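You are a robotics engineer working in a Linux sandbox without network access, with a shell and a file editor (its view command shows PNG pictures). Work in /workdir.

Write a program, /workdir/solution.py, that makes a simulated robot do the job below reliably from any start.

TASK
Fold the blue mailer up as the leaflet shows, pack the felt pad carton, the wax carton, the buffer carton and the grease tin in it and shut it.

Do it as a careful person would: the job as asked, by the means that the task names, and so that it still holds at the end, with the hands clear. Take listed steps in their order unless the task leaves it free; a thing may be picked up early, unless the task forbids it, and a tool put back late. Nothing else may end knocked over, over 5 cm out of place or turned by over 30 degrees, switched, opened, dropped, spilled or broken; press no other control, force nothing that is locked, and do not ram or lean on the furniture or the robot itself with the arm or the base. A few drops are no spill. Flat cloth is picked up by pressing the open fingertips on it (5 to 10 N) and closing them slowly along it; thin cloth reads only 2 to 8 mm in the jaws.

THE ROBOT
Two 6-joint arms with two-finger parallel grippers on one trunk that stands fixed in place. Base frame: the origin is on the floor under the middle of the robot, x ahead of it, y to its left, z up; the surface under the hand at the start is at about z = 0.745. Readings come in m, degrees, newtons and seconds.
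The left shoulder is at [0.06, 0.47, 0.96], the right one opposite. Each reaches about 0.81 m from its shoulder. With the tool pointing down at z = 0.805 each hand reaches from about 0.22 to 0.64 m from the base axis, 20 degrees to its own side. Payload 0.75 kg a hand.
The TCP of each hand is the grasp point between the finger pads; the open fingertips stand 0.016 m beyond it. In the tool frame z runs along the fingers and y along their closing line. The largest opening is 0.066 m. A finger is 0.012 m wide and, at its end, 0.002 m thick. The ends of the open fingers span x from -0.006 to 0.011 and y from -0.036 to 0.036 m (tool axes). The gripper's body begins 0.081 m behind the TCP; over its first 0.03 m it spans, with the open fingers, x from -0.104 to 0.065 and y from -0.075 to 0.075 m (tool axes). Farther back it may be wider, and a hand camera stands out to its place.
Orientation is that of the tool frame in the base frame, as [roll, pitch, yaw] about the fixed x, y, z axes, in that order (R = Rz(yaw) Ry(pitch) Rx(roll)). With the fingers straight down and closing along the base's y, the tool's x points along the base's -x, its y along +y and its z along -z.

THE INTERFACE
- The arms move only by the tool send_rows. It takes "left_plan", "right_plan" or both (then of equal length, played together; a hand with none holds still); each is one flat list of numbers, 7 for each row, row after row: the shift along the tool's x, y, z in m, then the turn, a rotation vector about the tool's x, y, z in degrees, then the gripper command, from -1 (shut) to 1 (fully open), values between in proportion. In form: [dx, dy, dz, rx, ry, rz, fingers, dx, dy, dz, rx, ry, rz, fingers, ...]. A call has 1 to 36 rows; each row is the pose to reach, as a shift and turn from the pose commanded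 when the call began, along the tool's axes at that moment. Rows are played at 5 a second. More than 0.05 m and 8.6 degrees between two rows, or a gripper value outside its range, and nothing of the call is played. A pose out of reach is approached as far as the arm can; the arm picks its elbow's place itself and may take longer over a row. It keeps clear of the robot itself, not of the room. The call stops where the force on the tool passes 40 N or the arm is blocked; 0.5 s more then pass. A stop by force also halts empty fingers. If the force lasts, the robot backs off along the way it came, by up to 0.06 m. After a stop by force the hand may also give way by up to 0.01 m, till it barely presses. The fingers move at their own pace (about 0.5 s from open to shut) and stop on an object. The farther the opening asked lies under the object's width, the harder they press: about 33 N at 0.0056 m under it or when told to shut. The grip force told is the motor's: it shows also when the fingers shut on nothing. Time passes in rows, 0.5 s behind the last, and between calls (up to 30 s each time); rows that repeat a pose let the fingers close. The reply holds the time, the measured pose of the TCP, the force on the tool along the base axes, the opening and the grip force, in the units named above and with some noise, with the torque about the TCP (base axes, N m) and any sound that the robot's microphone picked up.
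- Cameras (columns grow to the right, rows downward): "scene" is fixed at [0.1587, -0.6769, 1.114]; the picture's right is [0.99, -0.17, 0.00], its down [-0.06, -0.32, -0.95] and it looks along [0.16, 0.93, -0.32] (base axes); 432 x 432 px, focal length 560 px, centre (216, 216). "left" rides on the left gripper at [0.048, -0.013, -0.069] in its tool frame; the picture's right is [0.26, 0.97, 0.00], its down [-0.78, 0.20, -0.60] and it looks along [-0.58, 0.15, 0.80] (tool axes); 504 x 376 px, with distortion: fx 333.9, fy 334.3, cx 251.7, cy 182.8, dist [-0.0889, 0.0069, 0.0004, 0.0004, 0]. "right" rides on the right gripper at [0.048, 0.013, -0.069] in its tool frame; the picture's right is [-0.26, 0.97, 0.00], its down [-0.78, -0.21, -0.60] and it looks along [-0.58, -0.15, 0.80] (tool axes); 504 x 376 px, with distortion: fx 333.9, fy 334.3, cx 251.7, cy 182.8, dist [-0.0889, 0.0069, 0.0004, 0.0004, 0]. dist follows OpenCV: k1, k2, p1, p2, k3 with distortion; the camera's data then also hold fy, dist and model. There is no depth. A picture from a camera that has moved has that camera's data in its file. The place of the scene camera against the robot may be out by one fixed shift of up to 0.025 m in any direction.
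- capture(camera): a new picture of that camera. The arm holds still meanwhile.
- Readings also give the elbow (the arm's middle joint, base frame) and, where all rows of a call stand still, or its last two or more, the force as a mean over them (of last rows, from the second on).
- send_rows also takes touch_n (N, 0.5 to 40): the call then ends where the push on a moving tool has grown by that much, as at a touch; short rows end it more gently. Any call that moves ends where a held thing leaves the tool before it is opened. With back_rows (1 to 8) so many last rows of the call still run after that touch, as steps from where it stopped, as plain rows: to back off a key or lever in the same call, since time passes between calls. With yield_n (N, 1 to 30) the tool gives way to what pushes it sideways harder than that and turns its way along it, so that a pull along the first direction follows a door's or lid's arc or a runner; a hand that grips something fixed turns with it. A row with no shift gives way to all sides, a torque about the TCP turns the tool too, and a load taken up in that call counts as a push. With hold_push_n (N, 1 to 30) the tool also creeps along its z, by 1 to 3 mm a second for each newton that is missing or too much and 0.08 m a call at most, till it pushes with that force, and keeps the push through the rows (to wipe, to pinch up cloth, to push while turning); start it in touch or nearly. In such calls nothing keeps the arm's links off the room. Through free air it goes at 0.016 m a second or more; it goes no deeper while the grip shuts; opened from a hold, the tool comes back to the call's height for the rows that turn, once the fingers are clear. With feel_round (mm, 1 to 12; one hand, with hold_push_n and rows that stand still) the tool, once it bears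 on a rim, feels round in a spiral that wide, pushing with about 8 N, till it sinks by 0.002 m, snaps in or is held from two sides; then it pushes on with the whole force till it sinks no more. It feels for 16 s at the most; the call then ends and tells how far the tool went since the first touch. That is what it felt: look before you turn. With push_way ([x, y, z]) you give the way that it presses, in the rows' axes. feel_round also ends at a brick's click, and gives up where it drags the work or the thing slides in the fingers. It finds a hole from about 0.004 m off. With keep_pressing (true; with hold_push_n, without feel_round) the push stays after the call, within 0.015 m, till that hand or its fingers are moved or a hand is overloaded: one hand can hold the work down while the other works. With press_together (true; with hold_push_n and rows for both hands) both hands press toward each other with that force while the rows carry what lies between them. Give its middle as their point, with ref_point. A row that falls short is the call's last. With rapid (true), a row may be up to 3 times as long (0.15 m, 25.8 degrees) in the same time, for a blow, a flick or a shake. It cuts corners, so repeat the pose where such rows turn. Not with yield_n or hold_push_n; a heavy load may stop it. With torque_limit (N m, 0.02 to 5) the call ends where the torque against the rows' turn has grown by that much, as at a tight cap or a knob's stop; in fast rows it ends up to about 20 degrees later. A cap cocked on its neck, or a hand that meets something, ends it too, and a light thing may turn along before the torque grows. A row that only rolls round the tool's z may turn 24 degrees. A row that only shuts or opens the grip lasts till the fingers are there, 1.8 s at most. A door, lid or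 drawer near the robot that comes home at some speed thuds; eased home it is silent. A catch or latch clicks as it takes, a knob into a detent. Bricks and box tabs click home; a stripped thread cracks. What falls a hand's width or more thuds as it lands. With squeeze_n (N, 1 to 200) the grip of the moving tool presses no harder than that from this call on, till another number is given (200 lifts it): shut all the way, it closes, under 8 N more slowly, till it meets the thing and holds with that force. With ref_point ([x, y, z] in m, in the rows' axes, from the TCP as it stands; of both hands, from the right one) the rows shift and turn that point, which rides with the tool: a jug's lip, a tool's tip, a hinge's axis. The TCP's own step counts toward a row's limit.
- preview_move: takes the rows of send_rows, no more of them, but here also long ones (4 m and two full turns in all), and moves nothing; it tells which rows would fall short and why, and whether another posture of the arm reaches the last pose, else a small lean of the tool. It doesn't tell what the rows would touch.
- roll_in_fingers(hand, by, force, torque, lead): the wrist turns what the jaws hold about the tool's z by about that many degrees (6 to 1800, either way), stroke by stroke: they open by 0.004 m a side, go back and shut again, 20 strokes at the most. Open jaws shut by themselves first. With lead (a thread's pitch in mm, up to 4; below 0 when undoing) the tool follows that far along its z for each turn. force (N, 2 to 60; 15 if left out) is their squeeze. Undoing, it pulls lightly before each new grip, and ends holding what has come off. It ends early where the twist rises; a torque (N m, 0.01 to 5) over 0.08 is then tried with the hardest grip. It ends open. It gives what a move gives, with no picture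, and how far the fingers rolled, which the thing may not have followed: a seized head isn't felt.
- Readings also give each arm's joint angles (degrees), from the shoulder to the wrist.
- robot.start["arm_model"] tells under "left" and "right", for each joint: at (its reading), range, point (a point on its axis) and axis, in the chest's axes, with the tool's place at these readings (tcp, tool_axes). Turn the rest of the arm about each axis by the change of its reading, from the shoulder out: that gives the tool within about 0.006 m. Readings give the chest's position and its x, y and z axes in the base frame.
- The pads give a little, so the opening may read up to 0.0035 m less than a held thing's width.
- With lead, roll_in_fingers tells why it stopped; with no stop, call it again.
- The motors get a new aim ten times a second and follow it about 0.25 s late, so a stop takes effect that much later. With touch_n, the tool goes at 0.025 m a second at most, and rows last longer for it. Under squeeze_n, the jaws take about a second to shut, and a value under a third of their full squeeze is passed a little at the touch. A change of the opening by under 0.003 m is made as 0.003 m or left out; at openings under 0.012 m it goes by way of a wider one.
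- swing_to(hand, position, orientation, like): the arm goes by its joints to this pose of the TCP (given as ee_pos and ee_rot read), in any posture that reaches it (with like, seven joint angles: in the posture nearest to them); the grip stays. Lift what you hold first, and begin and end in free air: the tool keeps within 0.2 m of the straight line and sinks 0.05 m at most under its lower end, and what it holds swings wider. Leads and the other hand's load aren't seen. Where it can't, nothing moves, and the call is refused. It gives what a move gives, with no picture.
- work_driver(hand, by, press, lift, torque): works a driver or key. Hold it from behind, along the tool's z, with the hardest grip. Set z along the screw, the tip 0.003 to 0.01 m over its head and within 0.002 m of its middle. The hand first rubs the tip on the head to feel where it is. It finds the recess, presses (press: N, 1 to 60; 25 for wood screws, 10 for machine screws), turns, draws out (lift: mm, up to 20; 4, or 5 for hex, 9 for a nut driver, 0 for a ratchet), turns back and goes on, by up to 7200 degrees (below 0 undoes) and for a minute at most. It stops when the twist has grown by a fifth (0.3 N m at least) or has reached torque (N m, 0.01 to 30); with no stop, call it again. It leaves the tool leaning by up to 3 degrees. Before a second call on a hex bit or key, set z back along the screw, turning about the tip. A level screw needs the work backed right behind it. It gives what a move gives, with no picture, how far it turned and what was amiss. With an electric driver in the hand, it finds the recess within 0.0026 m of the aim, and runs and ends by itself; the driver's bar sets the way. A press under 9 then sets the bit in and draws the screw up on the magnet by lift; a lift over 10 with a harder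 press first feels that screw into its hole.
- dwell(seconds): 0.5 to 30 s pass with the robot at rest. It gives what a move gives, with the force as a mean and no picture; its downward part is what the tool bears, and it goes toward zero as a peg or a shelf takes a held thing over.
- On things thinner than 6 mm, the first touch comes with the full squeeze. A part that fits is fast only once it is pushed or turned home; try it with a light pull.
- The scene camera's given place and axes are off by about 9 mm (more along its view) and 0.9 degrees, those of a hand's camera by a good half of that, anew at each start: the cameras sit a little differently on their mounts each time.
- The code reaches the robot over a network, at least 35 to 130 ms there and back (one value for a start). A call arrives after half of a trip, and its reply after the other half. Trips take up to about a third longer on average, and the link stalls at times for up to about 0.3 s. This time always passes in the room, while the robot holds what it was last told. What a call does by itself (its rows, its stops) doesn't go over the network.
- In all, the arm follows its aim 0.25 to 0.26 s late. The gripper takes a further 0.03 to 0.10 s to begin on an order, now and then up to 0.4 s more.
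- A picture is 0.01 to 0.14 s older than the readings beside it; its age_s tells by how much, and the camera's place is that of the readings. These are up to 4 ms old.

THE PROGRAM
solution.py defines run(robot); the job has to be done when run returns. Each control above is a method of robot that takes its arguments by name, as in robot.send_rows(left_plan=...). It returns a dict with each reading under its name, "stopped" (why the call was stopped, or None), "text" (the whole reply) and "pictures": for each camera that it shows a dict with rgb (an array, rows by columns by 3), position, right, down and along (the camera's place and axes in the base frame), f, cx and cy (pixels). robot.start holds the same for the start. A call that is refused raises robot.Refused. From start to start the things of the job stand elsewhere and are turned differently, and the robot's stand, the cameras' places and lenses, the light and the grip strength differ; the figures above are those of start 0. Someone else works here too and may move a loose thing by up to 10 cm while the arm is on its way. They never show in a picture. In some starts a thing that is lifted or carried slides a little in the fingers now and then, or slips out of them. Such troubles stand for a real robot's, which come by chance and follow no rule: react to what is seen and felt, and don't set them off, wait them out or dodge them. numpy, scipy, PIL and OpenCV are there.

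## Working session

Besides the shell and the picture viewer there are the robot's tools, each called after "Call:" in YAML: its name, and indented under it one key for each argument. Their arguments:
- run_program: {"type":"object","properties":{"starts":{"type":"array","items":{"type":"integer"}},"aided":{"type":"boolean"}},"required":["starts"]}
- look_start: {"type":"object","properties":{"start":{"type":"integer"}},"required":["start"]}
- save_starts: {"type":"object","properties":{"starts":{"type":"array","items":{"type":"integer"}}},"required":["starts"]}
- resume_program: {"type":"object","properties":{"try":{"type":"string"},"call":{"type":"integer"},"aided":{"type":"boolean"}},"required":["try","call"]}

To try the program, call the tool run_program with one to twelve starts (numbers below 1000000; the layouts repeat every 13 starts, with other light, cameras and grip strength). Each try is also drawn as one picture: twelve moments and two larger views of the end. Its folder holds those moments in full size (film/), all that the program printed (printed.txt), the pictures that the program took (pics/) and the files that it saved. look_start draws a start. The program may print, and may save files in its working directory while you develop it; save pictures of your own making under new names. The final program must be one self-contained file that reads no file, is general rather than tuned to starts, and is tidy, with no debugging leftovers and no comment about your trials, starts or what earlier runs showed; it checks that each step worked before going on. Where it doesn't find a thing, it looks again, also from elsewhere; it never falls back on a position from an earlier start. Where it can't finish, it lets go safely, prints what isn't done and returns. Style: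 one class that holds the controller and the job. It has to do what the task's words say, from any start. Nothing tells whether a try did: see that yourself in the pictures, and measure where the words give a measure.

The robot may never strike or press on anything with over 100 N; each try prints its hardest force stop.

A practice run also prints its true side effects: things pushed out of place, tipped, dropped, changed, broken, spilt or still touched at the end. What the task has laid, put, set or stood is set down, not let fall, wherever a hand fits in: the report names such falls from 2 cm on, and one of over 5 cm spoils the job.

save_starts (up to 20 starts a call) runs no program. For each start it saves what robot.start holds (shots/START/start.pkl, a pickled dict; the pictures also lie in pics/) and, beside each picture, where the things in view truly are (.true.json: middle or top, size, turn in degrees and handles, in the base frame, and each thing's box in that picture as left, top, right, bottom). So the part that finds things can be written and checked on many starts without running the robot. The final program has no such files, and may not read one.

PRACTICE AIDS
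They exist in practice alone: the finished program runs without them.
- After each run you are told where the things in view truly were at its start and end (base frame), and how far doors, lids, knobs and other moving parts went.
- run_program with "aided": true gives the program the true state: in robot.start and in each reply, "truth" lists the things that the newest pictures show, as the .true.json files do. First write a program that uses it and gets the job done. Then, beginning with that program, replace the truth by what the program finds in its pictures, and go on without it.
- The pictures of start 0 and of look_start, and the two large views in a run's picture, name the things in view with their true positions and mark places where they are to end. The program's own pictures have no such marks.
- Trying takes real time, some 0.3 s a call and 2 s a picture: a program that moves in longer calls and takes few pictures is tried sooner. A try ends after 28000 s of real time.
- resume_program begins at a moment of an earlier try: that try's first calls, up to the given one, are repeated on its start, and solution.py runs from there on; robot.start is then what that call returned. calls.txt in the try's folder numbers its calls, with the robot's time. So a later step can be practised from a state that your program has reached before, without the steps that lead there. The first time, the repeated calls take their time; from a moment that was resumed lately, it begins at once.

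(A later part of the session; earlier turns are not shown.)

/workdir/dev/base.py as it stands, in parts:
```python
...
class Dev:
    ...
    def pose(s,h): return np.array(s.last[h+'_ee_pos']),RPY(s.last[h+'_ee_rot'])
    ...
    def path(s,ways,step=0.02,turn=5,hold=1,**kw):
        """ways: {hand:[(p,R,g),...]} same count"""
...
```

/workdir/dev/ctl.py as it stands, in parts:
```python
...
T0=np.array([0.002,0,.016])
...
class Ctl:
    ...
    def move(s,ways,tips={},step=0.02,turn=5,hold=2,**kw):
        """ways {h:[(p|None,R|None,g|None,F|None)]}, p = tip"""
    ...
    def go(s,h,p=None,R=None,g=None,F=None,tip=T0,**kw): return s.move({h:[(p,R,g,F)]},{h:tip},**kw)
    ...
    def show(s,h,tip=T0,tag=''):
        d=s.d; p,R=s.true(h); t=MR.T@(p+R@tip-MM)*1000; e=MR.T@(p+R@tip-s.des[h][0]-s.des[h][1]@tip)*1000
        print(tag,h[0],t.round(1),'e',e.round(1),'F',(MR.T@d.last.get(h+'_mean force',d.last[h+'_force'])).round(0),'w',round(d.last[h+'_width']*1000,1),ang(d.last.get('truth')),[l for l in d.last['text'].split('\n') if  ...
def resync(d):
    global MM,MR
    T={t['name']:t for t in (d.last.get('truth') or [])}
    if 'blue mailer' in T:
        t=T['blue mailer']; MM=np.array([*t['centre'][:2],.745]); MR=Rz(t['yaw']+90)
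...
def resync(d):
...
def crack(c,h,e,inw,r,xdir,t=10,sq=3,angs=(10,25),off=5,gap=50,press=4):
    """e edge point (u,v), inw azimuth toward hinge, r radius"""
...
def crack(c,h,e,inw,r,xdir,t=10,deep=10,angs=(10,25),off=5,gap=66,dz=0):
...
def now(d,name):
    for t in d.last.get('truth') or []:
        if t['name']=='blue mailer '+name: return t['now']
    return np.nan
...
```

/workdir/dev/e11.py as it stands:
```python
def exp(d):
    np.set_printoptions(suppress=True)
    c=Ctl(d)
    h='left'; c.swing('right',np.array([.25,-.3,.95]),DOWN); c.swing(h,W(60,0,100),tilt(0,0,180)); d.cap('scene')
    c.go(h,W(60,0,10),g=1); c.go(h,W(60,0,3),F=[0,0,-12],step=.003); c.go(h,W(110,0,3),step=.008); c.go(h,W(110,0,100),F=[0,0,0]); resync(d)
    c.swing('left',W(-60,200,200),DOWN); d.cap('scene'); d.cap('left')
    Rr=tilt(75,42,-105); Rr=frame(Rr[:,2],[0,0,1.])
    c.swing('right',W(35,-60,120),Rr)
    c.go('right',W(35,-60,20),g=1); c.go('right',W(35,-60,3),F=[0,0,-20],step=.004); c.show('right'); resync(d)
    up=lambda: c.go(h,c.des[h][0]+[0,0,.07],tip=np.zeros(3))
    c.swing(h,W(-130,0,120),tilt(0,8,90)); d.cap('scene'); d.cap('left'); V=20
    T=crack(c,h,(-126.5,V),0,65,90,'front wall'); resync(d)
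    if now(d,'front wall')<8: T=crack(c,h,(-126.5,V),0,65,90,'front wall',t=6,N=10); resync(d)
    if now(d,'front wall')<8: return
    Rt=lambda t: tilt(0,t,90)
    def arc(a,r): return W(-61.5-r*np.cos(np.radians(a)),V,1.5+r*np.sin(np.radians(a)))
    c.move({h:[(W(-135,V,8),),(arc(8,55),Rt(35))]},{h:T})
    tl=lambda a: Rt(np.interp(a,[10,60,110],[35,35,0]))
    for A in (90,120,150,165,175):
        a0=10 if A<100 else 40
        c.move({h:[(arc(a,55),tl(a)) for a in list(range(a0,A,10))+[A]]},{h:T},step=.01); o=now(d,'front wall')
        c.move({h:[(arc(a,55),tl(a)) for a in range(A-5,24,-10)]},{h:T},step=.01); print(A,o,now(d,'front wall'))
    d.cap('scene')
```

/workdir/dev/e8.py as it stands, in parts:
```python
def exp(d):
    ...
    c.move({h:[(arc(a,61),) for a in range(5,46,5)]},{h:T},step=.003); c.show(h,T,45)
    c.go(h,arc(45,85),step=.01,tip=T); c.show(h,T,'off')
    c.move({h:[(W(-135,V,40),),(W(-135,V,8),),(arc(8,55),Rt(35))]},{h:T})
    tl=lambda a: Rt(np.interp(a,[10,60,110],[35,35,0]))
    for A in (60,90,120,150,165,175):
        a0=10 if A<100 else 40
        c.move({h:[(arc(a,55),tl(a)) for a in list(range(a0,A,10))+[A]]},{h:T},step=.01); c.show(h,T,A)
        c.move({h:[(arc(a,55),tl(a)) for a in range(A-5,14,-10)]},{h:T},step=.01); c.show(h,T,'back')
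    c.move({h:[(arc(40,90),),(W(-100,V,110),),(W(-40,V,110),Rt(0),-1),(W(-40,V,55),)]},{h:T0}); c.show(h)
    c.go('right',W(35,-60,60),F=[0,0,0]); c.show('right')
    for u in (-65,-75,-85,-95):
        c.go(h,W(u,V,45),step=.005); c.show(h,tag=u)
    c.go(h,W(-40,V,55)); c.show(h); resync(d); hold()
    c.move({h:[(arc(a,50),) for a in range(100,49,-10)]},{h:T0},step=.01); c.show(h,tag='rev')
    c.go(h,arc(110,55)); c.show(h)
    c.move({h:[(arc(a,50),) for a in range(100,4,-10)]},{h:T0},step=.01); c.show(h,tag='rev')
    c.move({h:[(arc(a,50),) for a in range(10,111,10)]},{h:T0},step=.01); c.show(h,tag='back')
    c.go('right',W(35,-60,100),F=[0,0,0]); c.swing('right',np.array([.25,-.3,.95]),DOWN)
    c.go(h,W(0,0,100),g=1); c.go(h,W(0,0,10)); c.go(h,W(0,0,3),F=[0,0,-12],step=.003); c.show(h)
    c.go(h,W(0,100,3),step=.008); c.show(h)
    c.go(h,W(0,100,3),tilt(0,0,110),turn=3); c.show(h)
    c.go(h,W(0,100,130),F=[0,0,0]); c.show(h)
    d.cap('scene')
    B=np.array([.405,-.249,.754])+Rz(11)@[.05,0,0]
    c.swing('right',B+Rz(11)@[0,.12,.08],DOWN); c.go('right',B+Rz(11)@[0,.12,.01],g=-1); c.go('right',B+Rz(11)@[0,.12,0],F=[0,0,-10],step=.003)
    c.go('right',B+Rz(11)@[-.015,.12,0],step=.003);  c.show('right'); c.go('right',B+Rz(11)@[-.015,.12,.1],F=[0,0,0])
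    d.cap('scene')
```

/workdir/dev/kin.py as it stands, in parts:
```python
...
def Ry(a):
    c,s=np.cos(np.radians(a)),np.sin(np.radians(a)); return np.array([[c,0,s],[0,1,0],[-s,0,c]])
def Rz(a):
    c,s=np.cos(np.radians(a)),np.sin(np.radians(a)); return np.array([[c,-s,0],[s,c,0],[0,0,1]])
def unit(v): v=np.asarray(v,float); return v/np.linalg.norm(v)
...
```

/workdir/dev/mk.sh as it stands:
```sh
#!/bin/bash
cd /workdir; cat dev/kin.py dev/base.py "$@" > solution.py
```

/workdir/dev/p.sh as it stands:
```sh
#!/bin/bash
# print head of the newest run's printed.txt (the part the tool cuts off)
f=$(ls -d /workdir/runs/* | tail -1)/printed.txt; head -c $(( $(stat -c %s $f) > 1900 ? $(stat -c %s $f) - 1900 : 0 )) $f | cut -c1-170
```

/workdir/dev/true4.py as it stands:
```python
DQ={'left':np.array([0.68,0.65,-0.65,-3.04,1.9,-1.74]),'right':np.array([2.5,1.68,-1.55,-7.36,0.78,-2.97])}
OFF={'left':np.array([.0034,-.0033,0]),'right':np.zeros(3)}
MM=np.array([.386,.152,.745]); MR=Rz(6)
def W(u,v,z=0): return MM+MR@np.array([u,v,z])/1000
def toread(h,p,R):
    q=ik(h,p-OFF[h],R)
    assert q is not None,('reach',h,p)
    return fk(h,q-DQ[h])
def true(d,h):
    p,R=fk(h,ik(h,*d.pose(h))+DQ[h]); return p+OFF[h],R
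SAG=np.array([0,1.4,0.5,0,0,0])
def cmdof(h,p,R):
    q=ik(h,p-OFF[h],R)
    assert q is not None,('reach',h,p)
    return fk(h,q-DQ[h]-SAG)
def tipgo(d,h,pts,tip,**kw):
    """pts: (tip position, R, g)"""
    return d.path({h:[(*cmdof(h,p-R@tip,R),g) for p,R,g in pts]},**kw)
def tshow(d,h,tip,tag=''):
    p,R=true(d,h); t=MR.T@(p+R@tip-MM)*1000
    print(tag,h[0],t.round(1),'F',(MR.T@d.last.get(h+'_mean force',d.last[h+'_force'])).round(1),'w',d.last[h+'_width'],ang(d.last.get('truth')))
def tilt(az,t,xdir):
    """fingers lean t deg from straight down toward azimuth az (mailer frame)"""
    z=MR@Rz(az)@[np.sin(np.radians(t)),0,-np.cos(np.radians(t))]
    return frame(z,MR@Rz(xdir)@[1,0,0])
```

```bash
cd /workdir; cut -c1-140 runs/010_start4/printed.txt; grep -h "^[0-9]* l" runs/009_start4/printed.txt | cut -c1-140 | tail -9
```

```text
 r [-73.2  -3.    1.4] e [-1.2 -3.  -0.6] F [-6. -9. 18.] w 0.0  M[0.386, 0.153, 0.747] -84 t0 
 l [-82.3 166.1   1.7] e [-0.3  0.1  0.7] F [-1.  0. -4.] w 66.0  M[0.386, 0.154, 0.747] -84 t0 
 l [-82.2 157.9   0.7] e [-0.2  3.9 -0.8] F [-5.  7.  4.] w 66.0  M[0.386, 0.154, 0.747] -84 t0 
10 l [-81.7 157.1   9. ] e [ 0.3  3.9 -1.7] F [ 1.  5. -4.] w 66.0  M[0.386, 0.154, 0.747] -85 t0 lfe=8.5 
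20 l [-81.9 155.2  18.9] e [ 0.1  4.4 -0.7] F [ 0.  4. -6.] w 66.0  M[0.386, 0.154, 0.747] -85 t0 lfe=18.4 
30 l [-81.8 152.   26.9] e [ 0.2  5.1 -1.1] F [-0.  6. -5.] w 66.0  M[0.386, 0.154, 0.747] -85 t0 lfe=27.2 
40 l [-81.8 147.9  33.8] e [ 0.2  6.3 -1.8] F [-1.  8. -3.] w 66.0  M[0.386, 0.154, 0.747] -85 t0 lfe=35.2 
50 l [-81.9 141.   42. ] e [ 0.1  6.  -0.1] F [-1.  8.  0.] w 66.0  M[0.386, 0.154, 0.747] -85 t0 lfe=45.8 
60 l [-81.5 133.1  48.5] e [0.5 5.6 1.1] F [-4. 11.  5.] w 66.0  M[0.386, 0.154, 0.747] -85 t0 lfe=56.3 
off l [-82.2 146.4  79.6] e [-0.2  0.4  0.1] F [ 5. -5. -4.] w 66.0  M[0.386, 0.154, 0.747] -85 t0 lfe=24.9 
off l [-82.7 147.2  79.5] e [-0.7  1.2  0.1] F [ 5. -4. -4.] w 66.0  M[0.386, 0.154, 0.747] -85 t0 lfe=24.9 
70 l [-83.2 117.5  40. ] e [-1.2  2.2 -1. ] F [-0.  2. -6.] w 66.0  M[0.386, 0.154, 0.747] -85 t0 lfe=70 
back l [-82.9 141.8   9. ] e [-0.9 -0.6  0.2] F [ 1. -2.  4.] w 66.0  M[0.386, 0.154, 0.747] -85 t0 lfe=34.3 
later l [-83.4 142.2   8.5] e [-1.4 -0.2 -0.2] F [ 1. -1.  3.] w 66.0  M[0.386, 0.154, 0.747] -85 t0 lfe=34.3 
90 l [-83.  103.4  42. ] e [-1.   2.4 -1.5] F [-4.  7.  2.] w 66.0  M[0.386, 0.154, 0.747] -85 t0 lfe=89.9 
back l [-83.2 142.2   7.9] e [-1.2 -0.2 -0.9] F [ 1. -2.  4.] w 66.0  M[0.386, 0.155, 0.747] -85 t0 lfe=45 
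later l [-83.8 142.9   7.4] e [-1.8  0.5 -1.4] F [ 1. -1.  3.] w 66.0  M[0.387, 0.155, 0.747] -85 t0 lfe=45 
110 l [-82.4  87.6  40. ] e [-0.4  1.  -0.9] F [-4.  7.  2.] w 66.0  M[0.387, 0.155, 0.747] -85 t0 lfe=111.8 
back l [-84.1 143.    8.1] e [-2.1  0.6 -0.7] F [ 1. -1.  3.] w 66.0  M[0.387, 0.155, 0.747] -85 t0 lfe=57.3 
later l [-84.5 143.7   7.8] e [-2.5  1.3 -1. ] F [ 0. -1.  3.] w 66.0  M[0.387, 0.155, 0.747] -85 t0 lfe=57.3 
130 l [-83.3  75.6  33. ] e [-1.3  1.6 -0.6] F [-4.  7.  3.] w 66.0  M[0.387, 0.155, 0.747] -85 t0 lfe=131.7 
back l [-82.9 142.6   7.9] e [-0.9  0.2 -0.9] F [ 1. -1.  3.] w 66.0  M[0.387, 0.155, 0.747] -85 t0 lfe=68.4 
later l [-83.5 143.4   7.5] e [-1.5  1.  -1.3] F [ 0. -1.  3.] w 66.0  M[0.387, 0.155, 0.747] -85 t0 lfe=68.4 
30 l [-102.1   38.9   64.1] e [ 12.2 -26.1  32.1] F [-1.  1. -6.] w 0.0  M[0.386, 0.153, 0.746] -84 t0 
40 l [-93.9  32.9  75.2] e [ 14.4 -32.1  34.5] F [-1.  0. -5.] w 0.0  M[0.386, 0.153, 0.746] -84 t0 
50 l [-84.7  29.1  84.3] e [ 16.  -35.9  36.1] F [-1.  0. -5.] w 0.0  M[0.386, 0.154, 0.746] -84 t0 
60 l [-71.9  25.8  92.3] e [ 20.1 -39.2  38. ] F [-1.  1. -5.] w 0.0  M[0.386, 0.154, 0.746] -84 t0 
70 l [-63.6  30.3  79.2] e [ 13.2 -34.7  35.4] F [-1.  0. -5.] w 0.0  M[0.386, 0.154, 0.746] -84 t0 
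90 l [-46.9  30.2  84.1] e [ 14.6 -34.8  37.6] F [-4.  6.  2.] w 0.0  M[0.387, 0.154, 0.746] -84 t0 
110 l [-34.   30.2  81.8] e [ 12.1 -34.8  38. ] F [-4.  6.  2.] w 0.0  M[0.387, 0.154, 0.746] -84 t0 
130 l [-24.2  31.4  73. ] e [  8.4 -33.6  37. ] F [-5.  6.  2.] w 0.0  M[0.387, 0.154, 0.746] -84 t0 
150 l [-20.   33.3  59.1] e [  2.6 -31.7  35.1] F [-4.  5.  2.] w 0.0  M[0.387, 0.154, 0.746] -84 t0 
```

```bash
cd /workdir; python3 - <<'E'
s=open('/workdir/dev/e11.py').read()
s=s.replace("    if now(d,'front wall')<8: return\n","    if now(d,'front wall')<8: T=crack(c,h,(-126.5,V),0,65,90,'front wall',t=20,N=3); resync(d)\n    if now(d,'front wall')<8: return\n")
s=s.replace("o=now(d,'front wall')","o=now(d,'front wall'); c.show(h,T,A)")
s+="""
    c.move({h:[(arc(40,90),),(W(-100,V,110),),(W(-40,V,110),Rt(0),-1),(W(-40,V,55),)]},{h:T0})
    c.go('right',W(35,-60,60),F=[0,0,0]); c.show('right')
    for u in (-65,-75,-85,-95):
        c.go(h,W(u,V,45),step=.005); c.show(h,tag=u)
    c.go(h,W(-40,V,55)); resync(d); c.go('right',W(35,-60,3),F=[0,0,-20],step=.008)
    c.move({h:[(arc(a,50),) for a in range(100,49,-10)]},{h:T0},step=.01); c.show(h,tag='rev')
    c.go(h,arc(110,55)); c.show(h)
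    c.move({h:[(arc(a,50),) for a in range(100,4,-10)]},{h:T0},step=.01); c.show(h,tag='rev')
    c.move({h:[(arc(a,50),) for a in range(10,111,10)]},{h:T0},step=.01); c.show(h,tag='back')
"""
open('/workdir/dev/e11.py','w').write(s)
E
dev/mk.sh dev/true4.py dev/ctl.py dev/e11.py; python3 dev/dry.py 4 | tail -3
```

```text
dry ok
```

Call:
run_program:
  starts: [4]
  aided: true

```text
start 4: the program ran to its end; ended at 134 s after 73 calls; force stops 1, the hardest at 40 N; side effects: spares box is still touched; spares box lid is still touched; picture: runs/019_start4/film.png
truly, at the start (base frame, m): blue mailer middle [0.386, 0.152, 0.746], turned -84.0 degrees; felt pad carton middle [0.424, -0.345, 0.763], turned -169.0 degrees; blue mailer inside top [0.389, 0.152, 0.748], turned -84.0 degrees; wax carton middle [0.411, -0.278, 0.763], turned -169.0 degrees; buffer carton middle [0.398, -0.213, 0.763], turned -169.0 degrees; grease tin middle [0.343, -0.153, 0.763], turned -169.0 degrees; blue mailer front wall middle [0.292, 0.143, 0.746], turned to 0.0 degrees (shut 90.0, open 0.0); blue mailer right front ear middle [0.306, 0.016, 0.746], turned to -0.0 degrees (shut 90.0, open 0.0); blue mailer right outer wall middle [0.399, 0.017, 0.746], turned to 0.0 degrees (shut 90.0, open 0.0); blue mailer right wall top middle [0.402, -0.019, 0.746], turned to 0.0 degrees (shut 90.0, open 0.0); blue mailer back wall middle [0.479, 0.161, 0.746], turned to -0.0 degrees (shut 90.0, open 0.0); spares board middle [0.405, -0.249, 0.749], turned -169.0 degrees; blue mailer right back ear middle [0.49, 0.034, 0.746], turned to 0.0 degrees (shut 90.0, open 0.0); blue mailer left front ear middle [0.281, 0.27, 0.746], turned to -0.0 degrees (shut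 90.0, open 0.0); blue mailer right inner wall middle [0.406, -0.054, 0.746], turned to 0.0 degrees (shut 90.0, open 0.0); blue mailer left outer wall middle [0.372, 0.287, 0.746], turned to 0.0 degrees (shut 90.0, open 0.0)
truly, at the end (base frame, m): blue mailer middle [0.373, 0.147, 0.747], turned -93.0 degrees; felt pad carton middle [0.424, -0.345, 0.763], turned -169.0 degrees; blue mailer inside top [0.377, 0.146, 0.748], turned -93.0 degrees; wax carton middle [0.41, -0.278, 0.763], turned -169.0 degrees; buffer carton middle [0.398, -0.214, 0.763], turned -169.0 degrees; grease tin middle [0.343, -0.153, 0.763], turned -169.0 degrees; blue mailer right back ear middle [0.458, 0.014, 0.747], turned to 0.0 degrees (shut 90.0, open 0.0); blue mailer back wall middle [0.467, 0.141, 0.747], turned to -0.1 degrees (shut 90.0, open 0.0); blue mailer front wall middle [0.298, 0.151, 0.776], turned to 63.8 degrees (shut 90.0, open 0.0); blue mailer right lid wing middle [0.553, 0.02, 0.747], turned to 0.0 degrees (shut 90.0, open 0.0); blue mailer right outer wall middle [0.365, 0.011, 0.747], turned to -0.0 degrees (shut 90.0, open 0.0); blue mailer lid middle [0.559, 0.136, 0.747], turned to 0.1 degrees (shut 90.0, open 0.0); blue mailer right wall top middle [0.363, -0.025, 0.748], turned to 0.1 degrees (shut 90.0, open 0.0); blue mailer left outer wall middle [0.381, 0.282, 0.747], turned to 0.3 degrees (shut 90.0, open 0.0); blue mailer left front ear middle [0.305, 0.278, 0.774], turned to -0.8 degrees (shut 90.0, open 0.0); blue mailer right inner wall middle [0.361, -0.06, 0.748], turned to 0.0 degrees (shut 90.0, open 0.0)
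truly, parts that move: blue mailer front wall turns from 90 (shut) to 0 (open) degrees: 0 at the start, 0 to 140.1 on the way, 63.8 at the end; blue mailer right front ear turns from 90 (shut) to 0 (open) degrees: -0 at the start, -69 to -0 on the way, -12.5 at the end; blue mailer right outer wall turns from 90 (shut) to 0 (open) degrees: 0 at the start, -1.1 to 0.1 on the way, -0 at the end; blue mailer right wall top turns from 90 (shut) to 0 (open) degrees: 0 at the start, 0 to 0.1 on the way, 0.1 at the end; blue mailer back wall turns from 90 (shut) to 0 (open) degrees: -0 at the start, -0.1 to 0.1 on the way, -0.1 at the end; blue mailer right back ear turns from 90 (shut) to 0 (open) degrees: 0 at the start, 0 to 0 on the way, 0 at the end; blue mailer left front ear turns from 90 (shut) to 0 (open) degrees: -0 at the start, -11 to -0 on the way, -0.8 at the end; blue mailer right inner wall turns from 90 (shut) to 0 (open) degrees: 0 at the start, 0 to 0 on the way, 0 at the end
1.2] e [-2.9 -3.4 -1.8] F [-7. -6. 24.] w 66.0  M[0.422, 0.146, 0.746] -85 t0 
front wall 8 6 z0 -0.3 in [-124.    22.2   -0. ] 3,1.0/0.7 3,4.3/4.1 3,8.4/8.1 12,17.9/0.0 17,22.4/0.0 22,32.7/0.0 32,46.3/0.0 rest 0.0
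front wall 6 10 z0 -0.5 in [-124.1   20.9    0. ] 4,0.9/0.3 5,4.0/3.4 5,7.7/7.1 8,12.0/11.3 9,16.6/15.7 12,26.8/25.9 42,47.2/6.1 rest 5.4
front wall 20 3 z0 0.2 in [-128.5   20.5    0.3] 3,3.2/8.9 4,7.3/13.0 4,10.8/15.6 5,13.7/17.7 5,18.2/20.7 7,26.4/27.6 15,39.8/40.6 rest 13.8
90 l [-69.2  20.2  53.8] e [-7.7  0.2 -2.7] F [-10.   9.   2.] w 66.0  M[0.429, 0.146, 0.746] -86 t0 fw=81.9 
90 81.9 40.3
120 l [-45.2  18.3  49.2] e [-11.2  -1.7   0.1] F [-15.  10.   7.] w 66.0  M[0.429, 0.146, 0.746] -86 t0 fw=108.4 rfe=-48.2 
120 108.4 76.2
150 l [-23.7  11.9  38.2] e [-9.8 -8.1  9.2] F [-14.   9.  18.] w 66.0  M[0.438, 0.144, 0.746] -91 t0 fw=126.5 rfe=-58 
150 126.5 79.0
165 l [-13.6  13.7  32.3] e [-5.3 -6.3 16.6] F [-16.  12.  25.] w 66.0  M[0.439, 0.143, 0.746] -91 t0 fw=138.7 rfe=-69 lfe=-7.5 
165 138.7 80.7
STOPPED stopped in row 21 (left hand): the force on the tool passed its limit at 40 N (the readings are from after the stop); the commanded pose is now the measured one
175 l [-11.9  14.6  31. ] e [-5.2 -5.4 24.7] F [ 5. -4.  4.] w 66.0  M[0.441, 0.142, 0.746] -92 t0 fw=140.1 rfe=-63.7 lfe=-11 
175 140.1 80.6
 r [ 63.4 -66.8 107.2] e [28.4 -6.8 47.2] F [-0.  1. -4.] w 66.0  M[0.455, 0.142, 0.747] -95 t0 fw=80.6 rfe=-33.5 
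-65 l [-60.6  16.1  51.9] e [ 4.4 -3.9  6.9] F [ 7. -6. -3.] w 0.0  M[0.444, 0.144, 0.749] -93 t1 fw=67.8 rfe=-27.9 row=-1.1 low=1.2 
-75 l [-71.3  16.7  50.5] e [ 3.7 -3.3  5.5] F [ 7. -7. -3.] w 0.0  M[0.433, 0.145, 0.748] -93 t1 fw=67.3 rfe=-23.3 row=-1.1 low=0.9 
-85 l [-80.5  15.9  51. ] e [ 4.5 -4.1  6. ] F [ 7. -7. -4.] w 0.0  M[0.425, 0.145, 0.748] -92 t1 fw=67.2 rfe=-22.6 row=-1.1 low=0.8 
-95 l [-92.   15.5  50.6] e [ 3.  -4.5  5.6] F [ 6. -7. -3.] w 0.0  M[0.414, 0.145, 0.748] -91 t1 fw=67.1 rfe=-21.6 row=-1.1 low=0.8 
rev l [-88.7  16.   46.5] e [ 4.9 -4.   6.7] F [ 6. -5. -2.] w 0.0  M[0.401, 0.146, 0.748] -91 t1 fw=66.4 row=-1.1 rfe=-20.6 low=0.8 
 l [-39.8  18.   61.2] e [ 2.9 -2.   8. ] F [-7.  6.  1.] w 0.0  M[0.401, 0.146, 0.748] -91 t1 fw=66.3 row=-1.1 low=0.8 rfe=-20.6 
rev l [-104.7   16.8   17.8] e [ 6.  -3.2  7.6] F [ 2. -0.  4.] w 0.0  M[0.375, 0.146, 0.747] -93 t0 fw=57.9 rfe=-7.6 
back l [-40.8  16.8  57. ] e [ 3.6 -3.2  8.5] F [-7.  6.  1.] w 0.0  M[0.373, 0.147, 0.747] -93 t0 fw=63.8 rfe=-12.5
```

```bash
/workdir/dev/p.sh
```

```text
 r [ 32.1 -63.4   1.2] e [-2.9 -3.4 -1.8] F [-7. -6. 24.] w 66.0  M[0.422, 0.146, 0.746] -85 t0 
front wall 8 6 z0 -0.3 in [-124.    22.2   -0. ] 3,1.0/0.7 3,4.3/4.1 3,8.4/8.1 12,17.9/0.0 17,22.4/0.0 22,32.7/0.0 32,46.3/0.0 rest 0.0
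front wall 6 10 z0 -0.5 in [-124.1   20.9    0. ] 4,0.9/0.3 5,4.0/3.4 5,7.7/7.1 8,12.0/11.3 9,16.6/15.7 12,26.8/25.9 42,47.2/6.1 rest 5.4
front wall 20 3 z0 0.2 in [-128.5   20.5    0.3] 3,3.2/8.9 4,7.3/13.0 4,10.8/15.6 5,13.7/17.7 5,18.2/20.7 7,26.4/27.6 15,39.8/40.6 rest 13.8
90 l [-69.2  20.2  53.8] e [-7.7  0.2 -2.7] F [-10.   9.   2.] w 66.0  M[0.429, 0.146, 0.746] -86 t0 fw=81
```

```bash
cd /workdir
cat > dev/geo.py <<'E'
import numpy as np, cv2
from kin import *
def mir(P): return [(u,-v) for u,v in P]
PAN={ # name: parent, hinge point, outward dir, polygon
'base':(None,None,None,[(-61.5,-103.4),(61.5,-103.4),(61.5,103.4),(-61.5,103.4)]),
'fw':('base',(-61.5,0),(-1,0),[(-61.5,100),(-126.5,100),(-126.5,10),(-116.5,4),(-116.5,-4),(-126.5,-10),(-126.5,-100),(-61.5,-100)]),
'bw':('base',(61.5,0),(1,0),[(61.5,-100),(126.3,-100),(126.3,100),(61.5,100)]),
'lid':('bw',(126.3,0),(1,0),[(126.3,-92),(246.3,-92),(246.3,92),(126.3,92)]),
'flap':('lid',(246.3,0),(1,0),[(246.3,87),(285.3,87),(295.2,83.7),(302.4,75.4),(304.5,65),(304.5,-65),(302.4,-75.4),(295.2,-83.7),(285.3,-87),(246.3,-87)])}
for sd,sg in (('l',1),('r',-1)):
    f=(lambda P:P) if sg>0 else mir
    ear=[(63,100),(124.4,100),(122.4,132.2),(108.7,157.3),(67,157.3),(63,155.3)]
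    PAN[sd+'fe']=('fw',(0,sg*100),(0,sg),f([(-u,v) for u,v in ear])); PAN[sd+'be']=('bw',(0,sg*100),(0,sg),f(ear))
    PAN[sd+'w']=('lid',(0,sg*92),(0,sg),f([(129.2,92),(239.5,92),(219.9,147.7),(180.1,147.8),(157.6,133.3),(142,119.1),(133.3,105.7)]))
    PAN[sd+'ow']=('base',(0,sg*103.4),(0,sg),f([(-63,103.4),(63,103.4),(63,168.3),(-63,168.3)]))
    PAN[sd+'wt']=(sd+'ow',(0,sg*168.3),(0,sg),f([(-59,168.3),(59,168.3),(59,175),(-59,175)]))
    PAN[sd+'iw']=(sd+'wt',(0,sg*175),(0,sg),f([(-59,175),(59,175),(55.9,239.2),(-55.9,239.2)]))
def frames(A):
    F={}
    for k,(par,hp,o,_) in PAN.items():
        if par is None: F[k]=(np.eye(3),np.zeros(3)); continue
        R=Rot.from_rotvec(np.radians(A.get(k,0))*np.array([o[1],-o[0],0])).as_matrix(); h=np.array([*hp,1.5]); Rp,tp=F[par]
        F[k]=(Rp@R,Rp@(h-R@h)+tp)
    return F
def _samp(P,d=4):
    P=np.array(P,float); lo,hi=P.min(0),P.max(0); g=np.stack(np.meshgrid(np.arange(lo[0],hi[0],d),np.arange(lo[1],hi[1],d)),-1).reshape(-1,2)
    g=g[[cv2.pointPolygonTest(P.astype('f'),(float(a),float(b)),False)>0 for a,b in g]]
    e=np.vstack([np.linspace(a,b,int(np.linalg.norm(a-b)/2)+2) for a,b in zip(P,np.roll(P,1,0))]); q=np.vstack([g,e]); return np.c_[q,np.full(len(q),1.5)]
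SAMP={k:_samp(v[3]) for k,v in PAN.items()}
from scipy.spatial import ConvexHull
def box(x,y,z): return np.array([(a,b,c) for a in x for b in y for c in z],float)
from functools import lru_cache
@lru_cache(None)
def parts(h,w):
    P={}
    for s,n in ((1,'f+'),(-1,'f-')):
        P[n]=np.vstack([box((-4,8),(s*w/2,s*(w/2+2)),(16,)),box((-26,30),(s*(w/2+6),s*(w/2+28.5)),(-44,)),box((-26,30),(s*(w/2+8),s*(w/2+30)),(-81,))])
    yc=-13 if h=='left' else 13
    P['rail']=box((-33,33),(-75,75),(-111,-81)); P['d405']=np.vstack([box((-110,-60),(-30,30),(-145,-85)),box((-33,),(-25,25),(-140,-100))])
    P['cam']=box((30,65),(yc-20,yc+20),(-105,-64)); P['body']=box((-35,35),(-35,35),(-215,-111))
    return {k:(v,ConvexHull(v).equations) for k,v in P.items()}
def clear(h,p,R,w,A,skip=()):
    """p (mm, mailer frame), R: TCP pose. returns {panel:(dist,part)}"""
    F=frames(A); out={}
    for k in PAN:
        if k in skip: continue
        X=(SAMP[k]@F[k][0].T+F[k][1]-p)@R
        out[k]=min(((X@E[:,:3].T+E[:,3]).max(1).min()-1.5,n) for n,(V,E) in parts(h,round(w)).items())
    out['table']=min(((V@R.T+p)[:,2].min(),n) for n,(V,E) in parts(h,round(w)).items() if n[0]!='f')
    return out
def edges(V):
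    return np.vstack([np.linspace(V[a],V[b],8) for s in ConvexHull(V).simplices for a,b in ((s[0],s[1]),(s[1],s[2]))])
@lru_cache(None)
def cloud(h,w): return np.vstack([edges(V) for V,E in parts(h,w).values()])
def hands(L,Rr):
    (p,R,w),(q,Q,x)=L,Rr; X=(cloud('left',round(w))@R.T+p-q)@Q
    return min((X@E[:,:3].T+E[:,3]).max(1).min() for V,E in parts('right',round(x)).values())
def platform(h,p,R,w):
    """base frame mm"""
    X=cloud(h,round(w))@R.T+p; return np.maximum(X[:,0]-172,X[:,2]-840).min()
def ori(az,t,roll):
    """fingers lean t toward azimuth az; roll 0: hand camera on the upper (leading) side, 90: camera to the left of az"""
    return Rz(az)@Ry(-t)@Rz(roll)@np.diag([1.,-1,-1])
def draw(A,grips,views=((-60,25),(180,5),(90,5),(180,89)),S=1.0,size=380,ctr=(20,0,70)):
    ims=[]; F=frames(A); polys=[]
    for k in PAN:
        P=np.c_[PAN[k][3],np.full(len(PAN[k][3]),1.5)]@F[k][0].T+F[k][1]; polys.append((P,(200,130,60)))
    for h,p,R,w in grips:
        for n,(V,E) in parts(h,round(w)).items(): polys.append((V@R.T+p,(60,60,200) if h=='right' else (60,160,60)))
    for az,el in views:
        d=-Rz(az)@Ry(-el)@[1,0,0]; r=unit(np.cross(d,[0,0,1])); dn=np.cross(d,r); im=np.full((size,size,3),255,np.uint8)
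        for P,c in sorted(polys,key=lambda q:-(q[0]@d).mean()):
            q=np.int32(np.c_[(P-ctr)@r,(P-ctr)@dn]*S*.75+size/2); q=q if c[0]==200 else cv2.convexHull(q)
            o=im.copy(); cv2.fillPoly(o,[q],c); im=cv2.addWeighted(o,.4,im,.6,0); cv2.polylines(im,[q],True,(0,0,0),1,cv2.LINE_AA)
        ims.append(im)
    return np.hstack(ims)
E
cat > /tmp/t.py <<'E'
import sys; sys.path.insert(0,'/workdir/dev')
from geo import *
res=[]
for uh in (-50,-30):
  for az in (70,80,90,100,110):
    for roll in range(-180,180,30):
        R=ori(az,50,roll); p=np.array([uh,-85,3])-R@[2,0,16]
        m={}
        for th in (100,125,150):
            for k,(d,n) in clear('right',p,R,0,{'bw':th},skip=('base','fw','lfe','lbe','lw','low','lwt','liw','row','rwt','riw','rfe')).items():
                if d<m.get(k,(99,))[0]: m[k]=(round(d),n)
        X=cloud('right',0)@R.T+p
        res.append((min(m['rw'][0],m['rbe'][0]),uh,az,roll,m,round(X[X[:,2]<95][:,0].min())))
for r in sorted([r for r in res if r[4]['table'][0]>2 and r[4]['lid'][0]>3],key=lambda r:-r[0])[:14]: print(r[1:4],{k:v for k,v in r[4].items() if k in('rw','rbe','lid','table')},r[5])
R=ori(90,50,90); p=np.array([-50,-85,3])-R@[2,0,16]
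cv2.imwrite('/tmp/a.png',draw({'bw':150},[('right',p,R,0)]))
E
python3 /tmp/t.py
```

```text
(-50, 70, -120) {'lid': (6, 'f-'), 'rbe': (29, 'f-'), 'rw': (-12, 'f-'), 'table': (4, 'rail')} -175
(-50, 70, 120) {'lid': (9, 'f+'), 'rbe': (41, 'f+'), 'rw': (-12, 'f+'), 'table': (4, 'rail')} -149
(-50, 80, 120) {'lid': (8, 'f+'), 'rbe': (30, 'f-'), 'rw': (-12, 'd405'), 'table': (4, 'rail')} -136
(-50, 70, -90) {'lid': (18, 'f-'), 'rbe': (30, 'cam'), 'rw': (-13, 'f-'), 'table': (8, 'rail')} -204
(-50, 70, 90) {'lid': (16, 'cam'), 'rbe': (43, 'f+'), 'rw': (-13, 'f+'), 'table': (8, 'rail')} -142
(-50, 80, -90) {'lid': (15, 'f-'), 'rbe': (19, 'cam'), 'rw': (-13, 'f-'), 'table': (8, 'rail')} -185
(-50, 80, 90) {'lid': (15, 'f+'), 'rbe': (30, 'd405'), 'rw': (-13, 'f+'), 'table': (8, 'rail')} -129
(-50, 90, -90) {'lid': (11, 'f-'), 'rbe': (9, 'cam'), 'rw': (-13, 'f-'), 'table': (8, 'rail')} -162
(-50, 90, 90) {'lid': (11, 'f+'), 'rbe': (15, 'd405'), 'rw': (-13, 'f+'), 'table': (8, 'rail')} -113
(-50, 90, 120) {'lid': (6, 'f+'), 'rbe': (17, 'f-'), 'rw': (-13, 'f+'), 'table': (4, 'rail')} -121
(-30, 70, -90) {'lid': (12, 'f-'), 'rbe': (20, 'cam'), 'rw': (-13, 'f-'), 'table': (8, 'rail')} -184
(-30, 70, 90) {'lid': (11, 'cam'), 'rbe': (23, 'f+'), 'rw': (-13, 'f+'), 'table': (8, 'rail')} -122
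(-30, 70, 120) {'lid': (5, 'f+'), 'rbe': (22, 'f-'), 'rw': (-13, 'f+'), 'table': (4, 'rail')} -129
(-50, 80, -120) {'lid': (8, 'f-'), 'rbe': (19, 'cam'), 'rw': (-14, 'rail'), 'table': (4, 'rail')} -170
```

View /tmp/a.png

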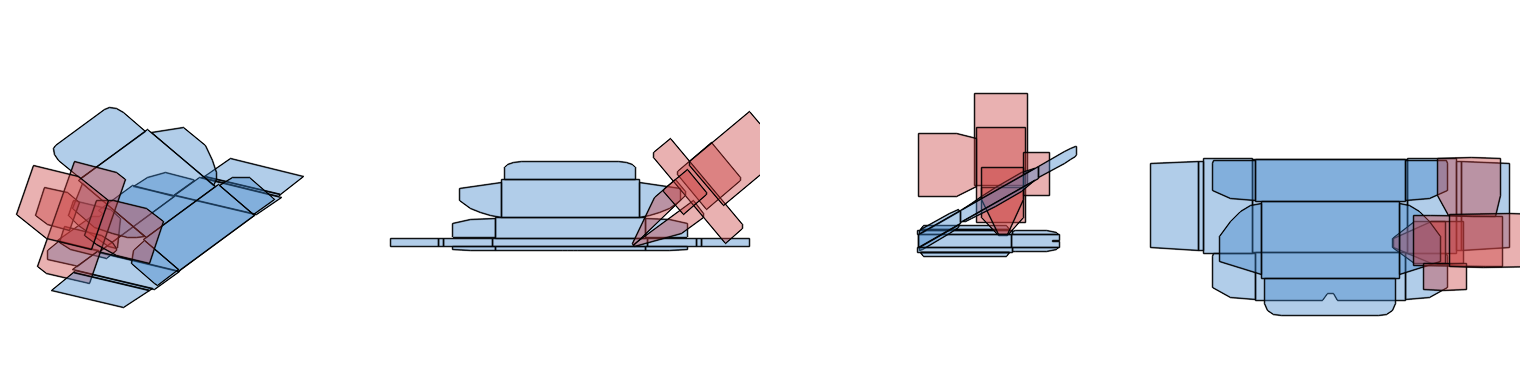

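```bash
cd /workdir; ls -la . dev; cat dev/mk.sh dev/p.sh
```

```text
.:
total 52
drwxr-xr-x  7 agent agent  4096 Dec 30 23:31 .
drwxr-xr-x 22 root  root   4096 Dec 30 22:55 ..
drwxr-xr-x  2 agent agent  4096 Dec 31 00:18 dev
drwxr-xr-x  2 agent agent  4096 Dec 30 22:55 pics
drwxr-xr-x 21 agent agent  4096 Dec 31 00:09 runs
drwxr-xr-x 15 agent agent  4096 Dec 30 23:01 shots
-rw-r--r--  1 agent agent 17283 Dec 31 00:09 solution.py
drwxr-xr-x  3 agent agent  4096 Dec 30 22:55 start0

dev:
total 128
drwxr-xr-x 2 agent agent 4096 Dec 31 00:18 .
drwxr-xr-x 7 agent agent 4096 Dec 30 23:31 ..
-rw-r--r-- 1 agent agent 3571 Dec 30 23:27 base.py
-rw-r--r-- 1 agent agent 1145 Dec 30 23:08 cam.py
-rw-r--r-- 1 agent agent 8468 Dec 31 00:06 ctl.py
-rw-r--r-- 1 agent agent 1374 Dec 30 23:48 dry.py
-rw-r--r-- 1 agent agent  667 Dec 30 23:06 e1.py
-rw-r--r-- 1 agent agent 1492 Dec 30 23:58 e10.py
-rw-r--r-- 1 agent agent 2219 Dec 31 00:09 e11.py
-rw-r--r-- 1 agent agent 1090 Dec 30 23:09 e2.py
-rw-r--r-- 1 agent agent 1081 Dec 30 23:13 e3.py
-rw-r--r-- 1 agent agent  544 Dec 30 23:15 e4.py
-rw-r--r-- 1 agent agent  803 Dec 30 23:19 e5.py
-rw-r--r-- 1 agent agent 1241 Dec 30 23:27 e6.py
-rw-r--r-- 1 agent agent  698 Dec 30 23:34 e7.py
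-rw-r--r-- 1 agent agent 2814 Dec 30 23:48 e8.py
-rw-r--r-- 1 agent agent 1029 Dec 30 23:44 e9.py
-rw-r--r-- 1 agent agent 2034 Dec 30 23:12 errfit.py
-rw-r--r-- 1 agent agent 4861 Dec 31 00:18 geo.py
-rw-r--r-- 1 agent agent 1887 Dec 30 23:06 kin.py
-rw-r--r-- 1 agent agent 2290 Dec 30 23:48 lay.py
-rwxr-xr-x 1 agent agent   71 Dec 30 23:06 mk.sh
-rw-r--r-- 1 agent agent 3202 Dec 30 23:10 outline.py
-rw-r--r-- 1 agent agent 4521 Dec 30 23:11 outline2.py
-rwxr-xr-x 1 agent agent  222 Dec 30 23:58 p.sh
-rw-r--r-- 1 agent agent 1167 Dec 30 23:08 sheet.py
-rw-r--r-- 1 agent agent 2029 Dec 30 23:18 sysid.py
-rw-r--r-- 1 agent agent 1138 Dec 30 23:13 true4.py
#!/bin/bash
cd /workdir; cat dev/kin.py dev/base.py "$@" > solution.py
#!/bin/bash
# print head of the newest run's printed.txt (the part the tool cuts off)
f=$(ls -d /workdir/runs/* | tail -1)/printed.txt; head -c $(( $(stat -c %s $f) > 1900 ? $(stat -c %s $f) - 1900 : 0 )) $f | cut -c1-170
```

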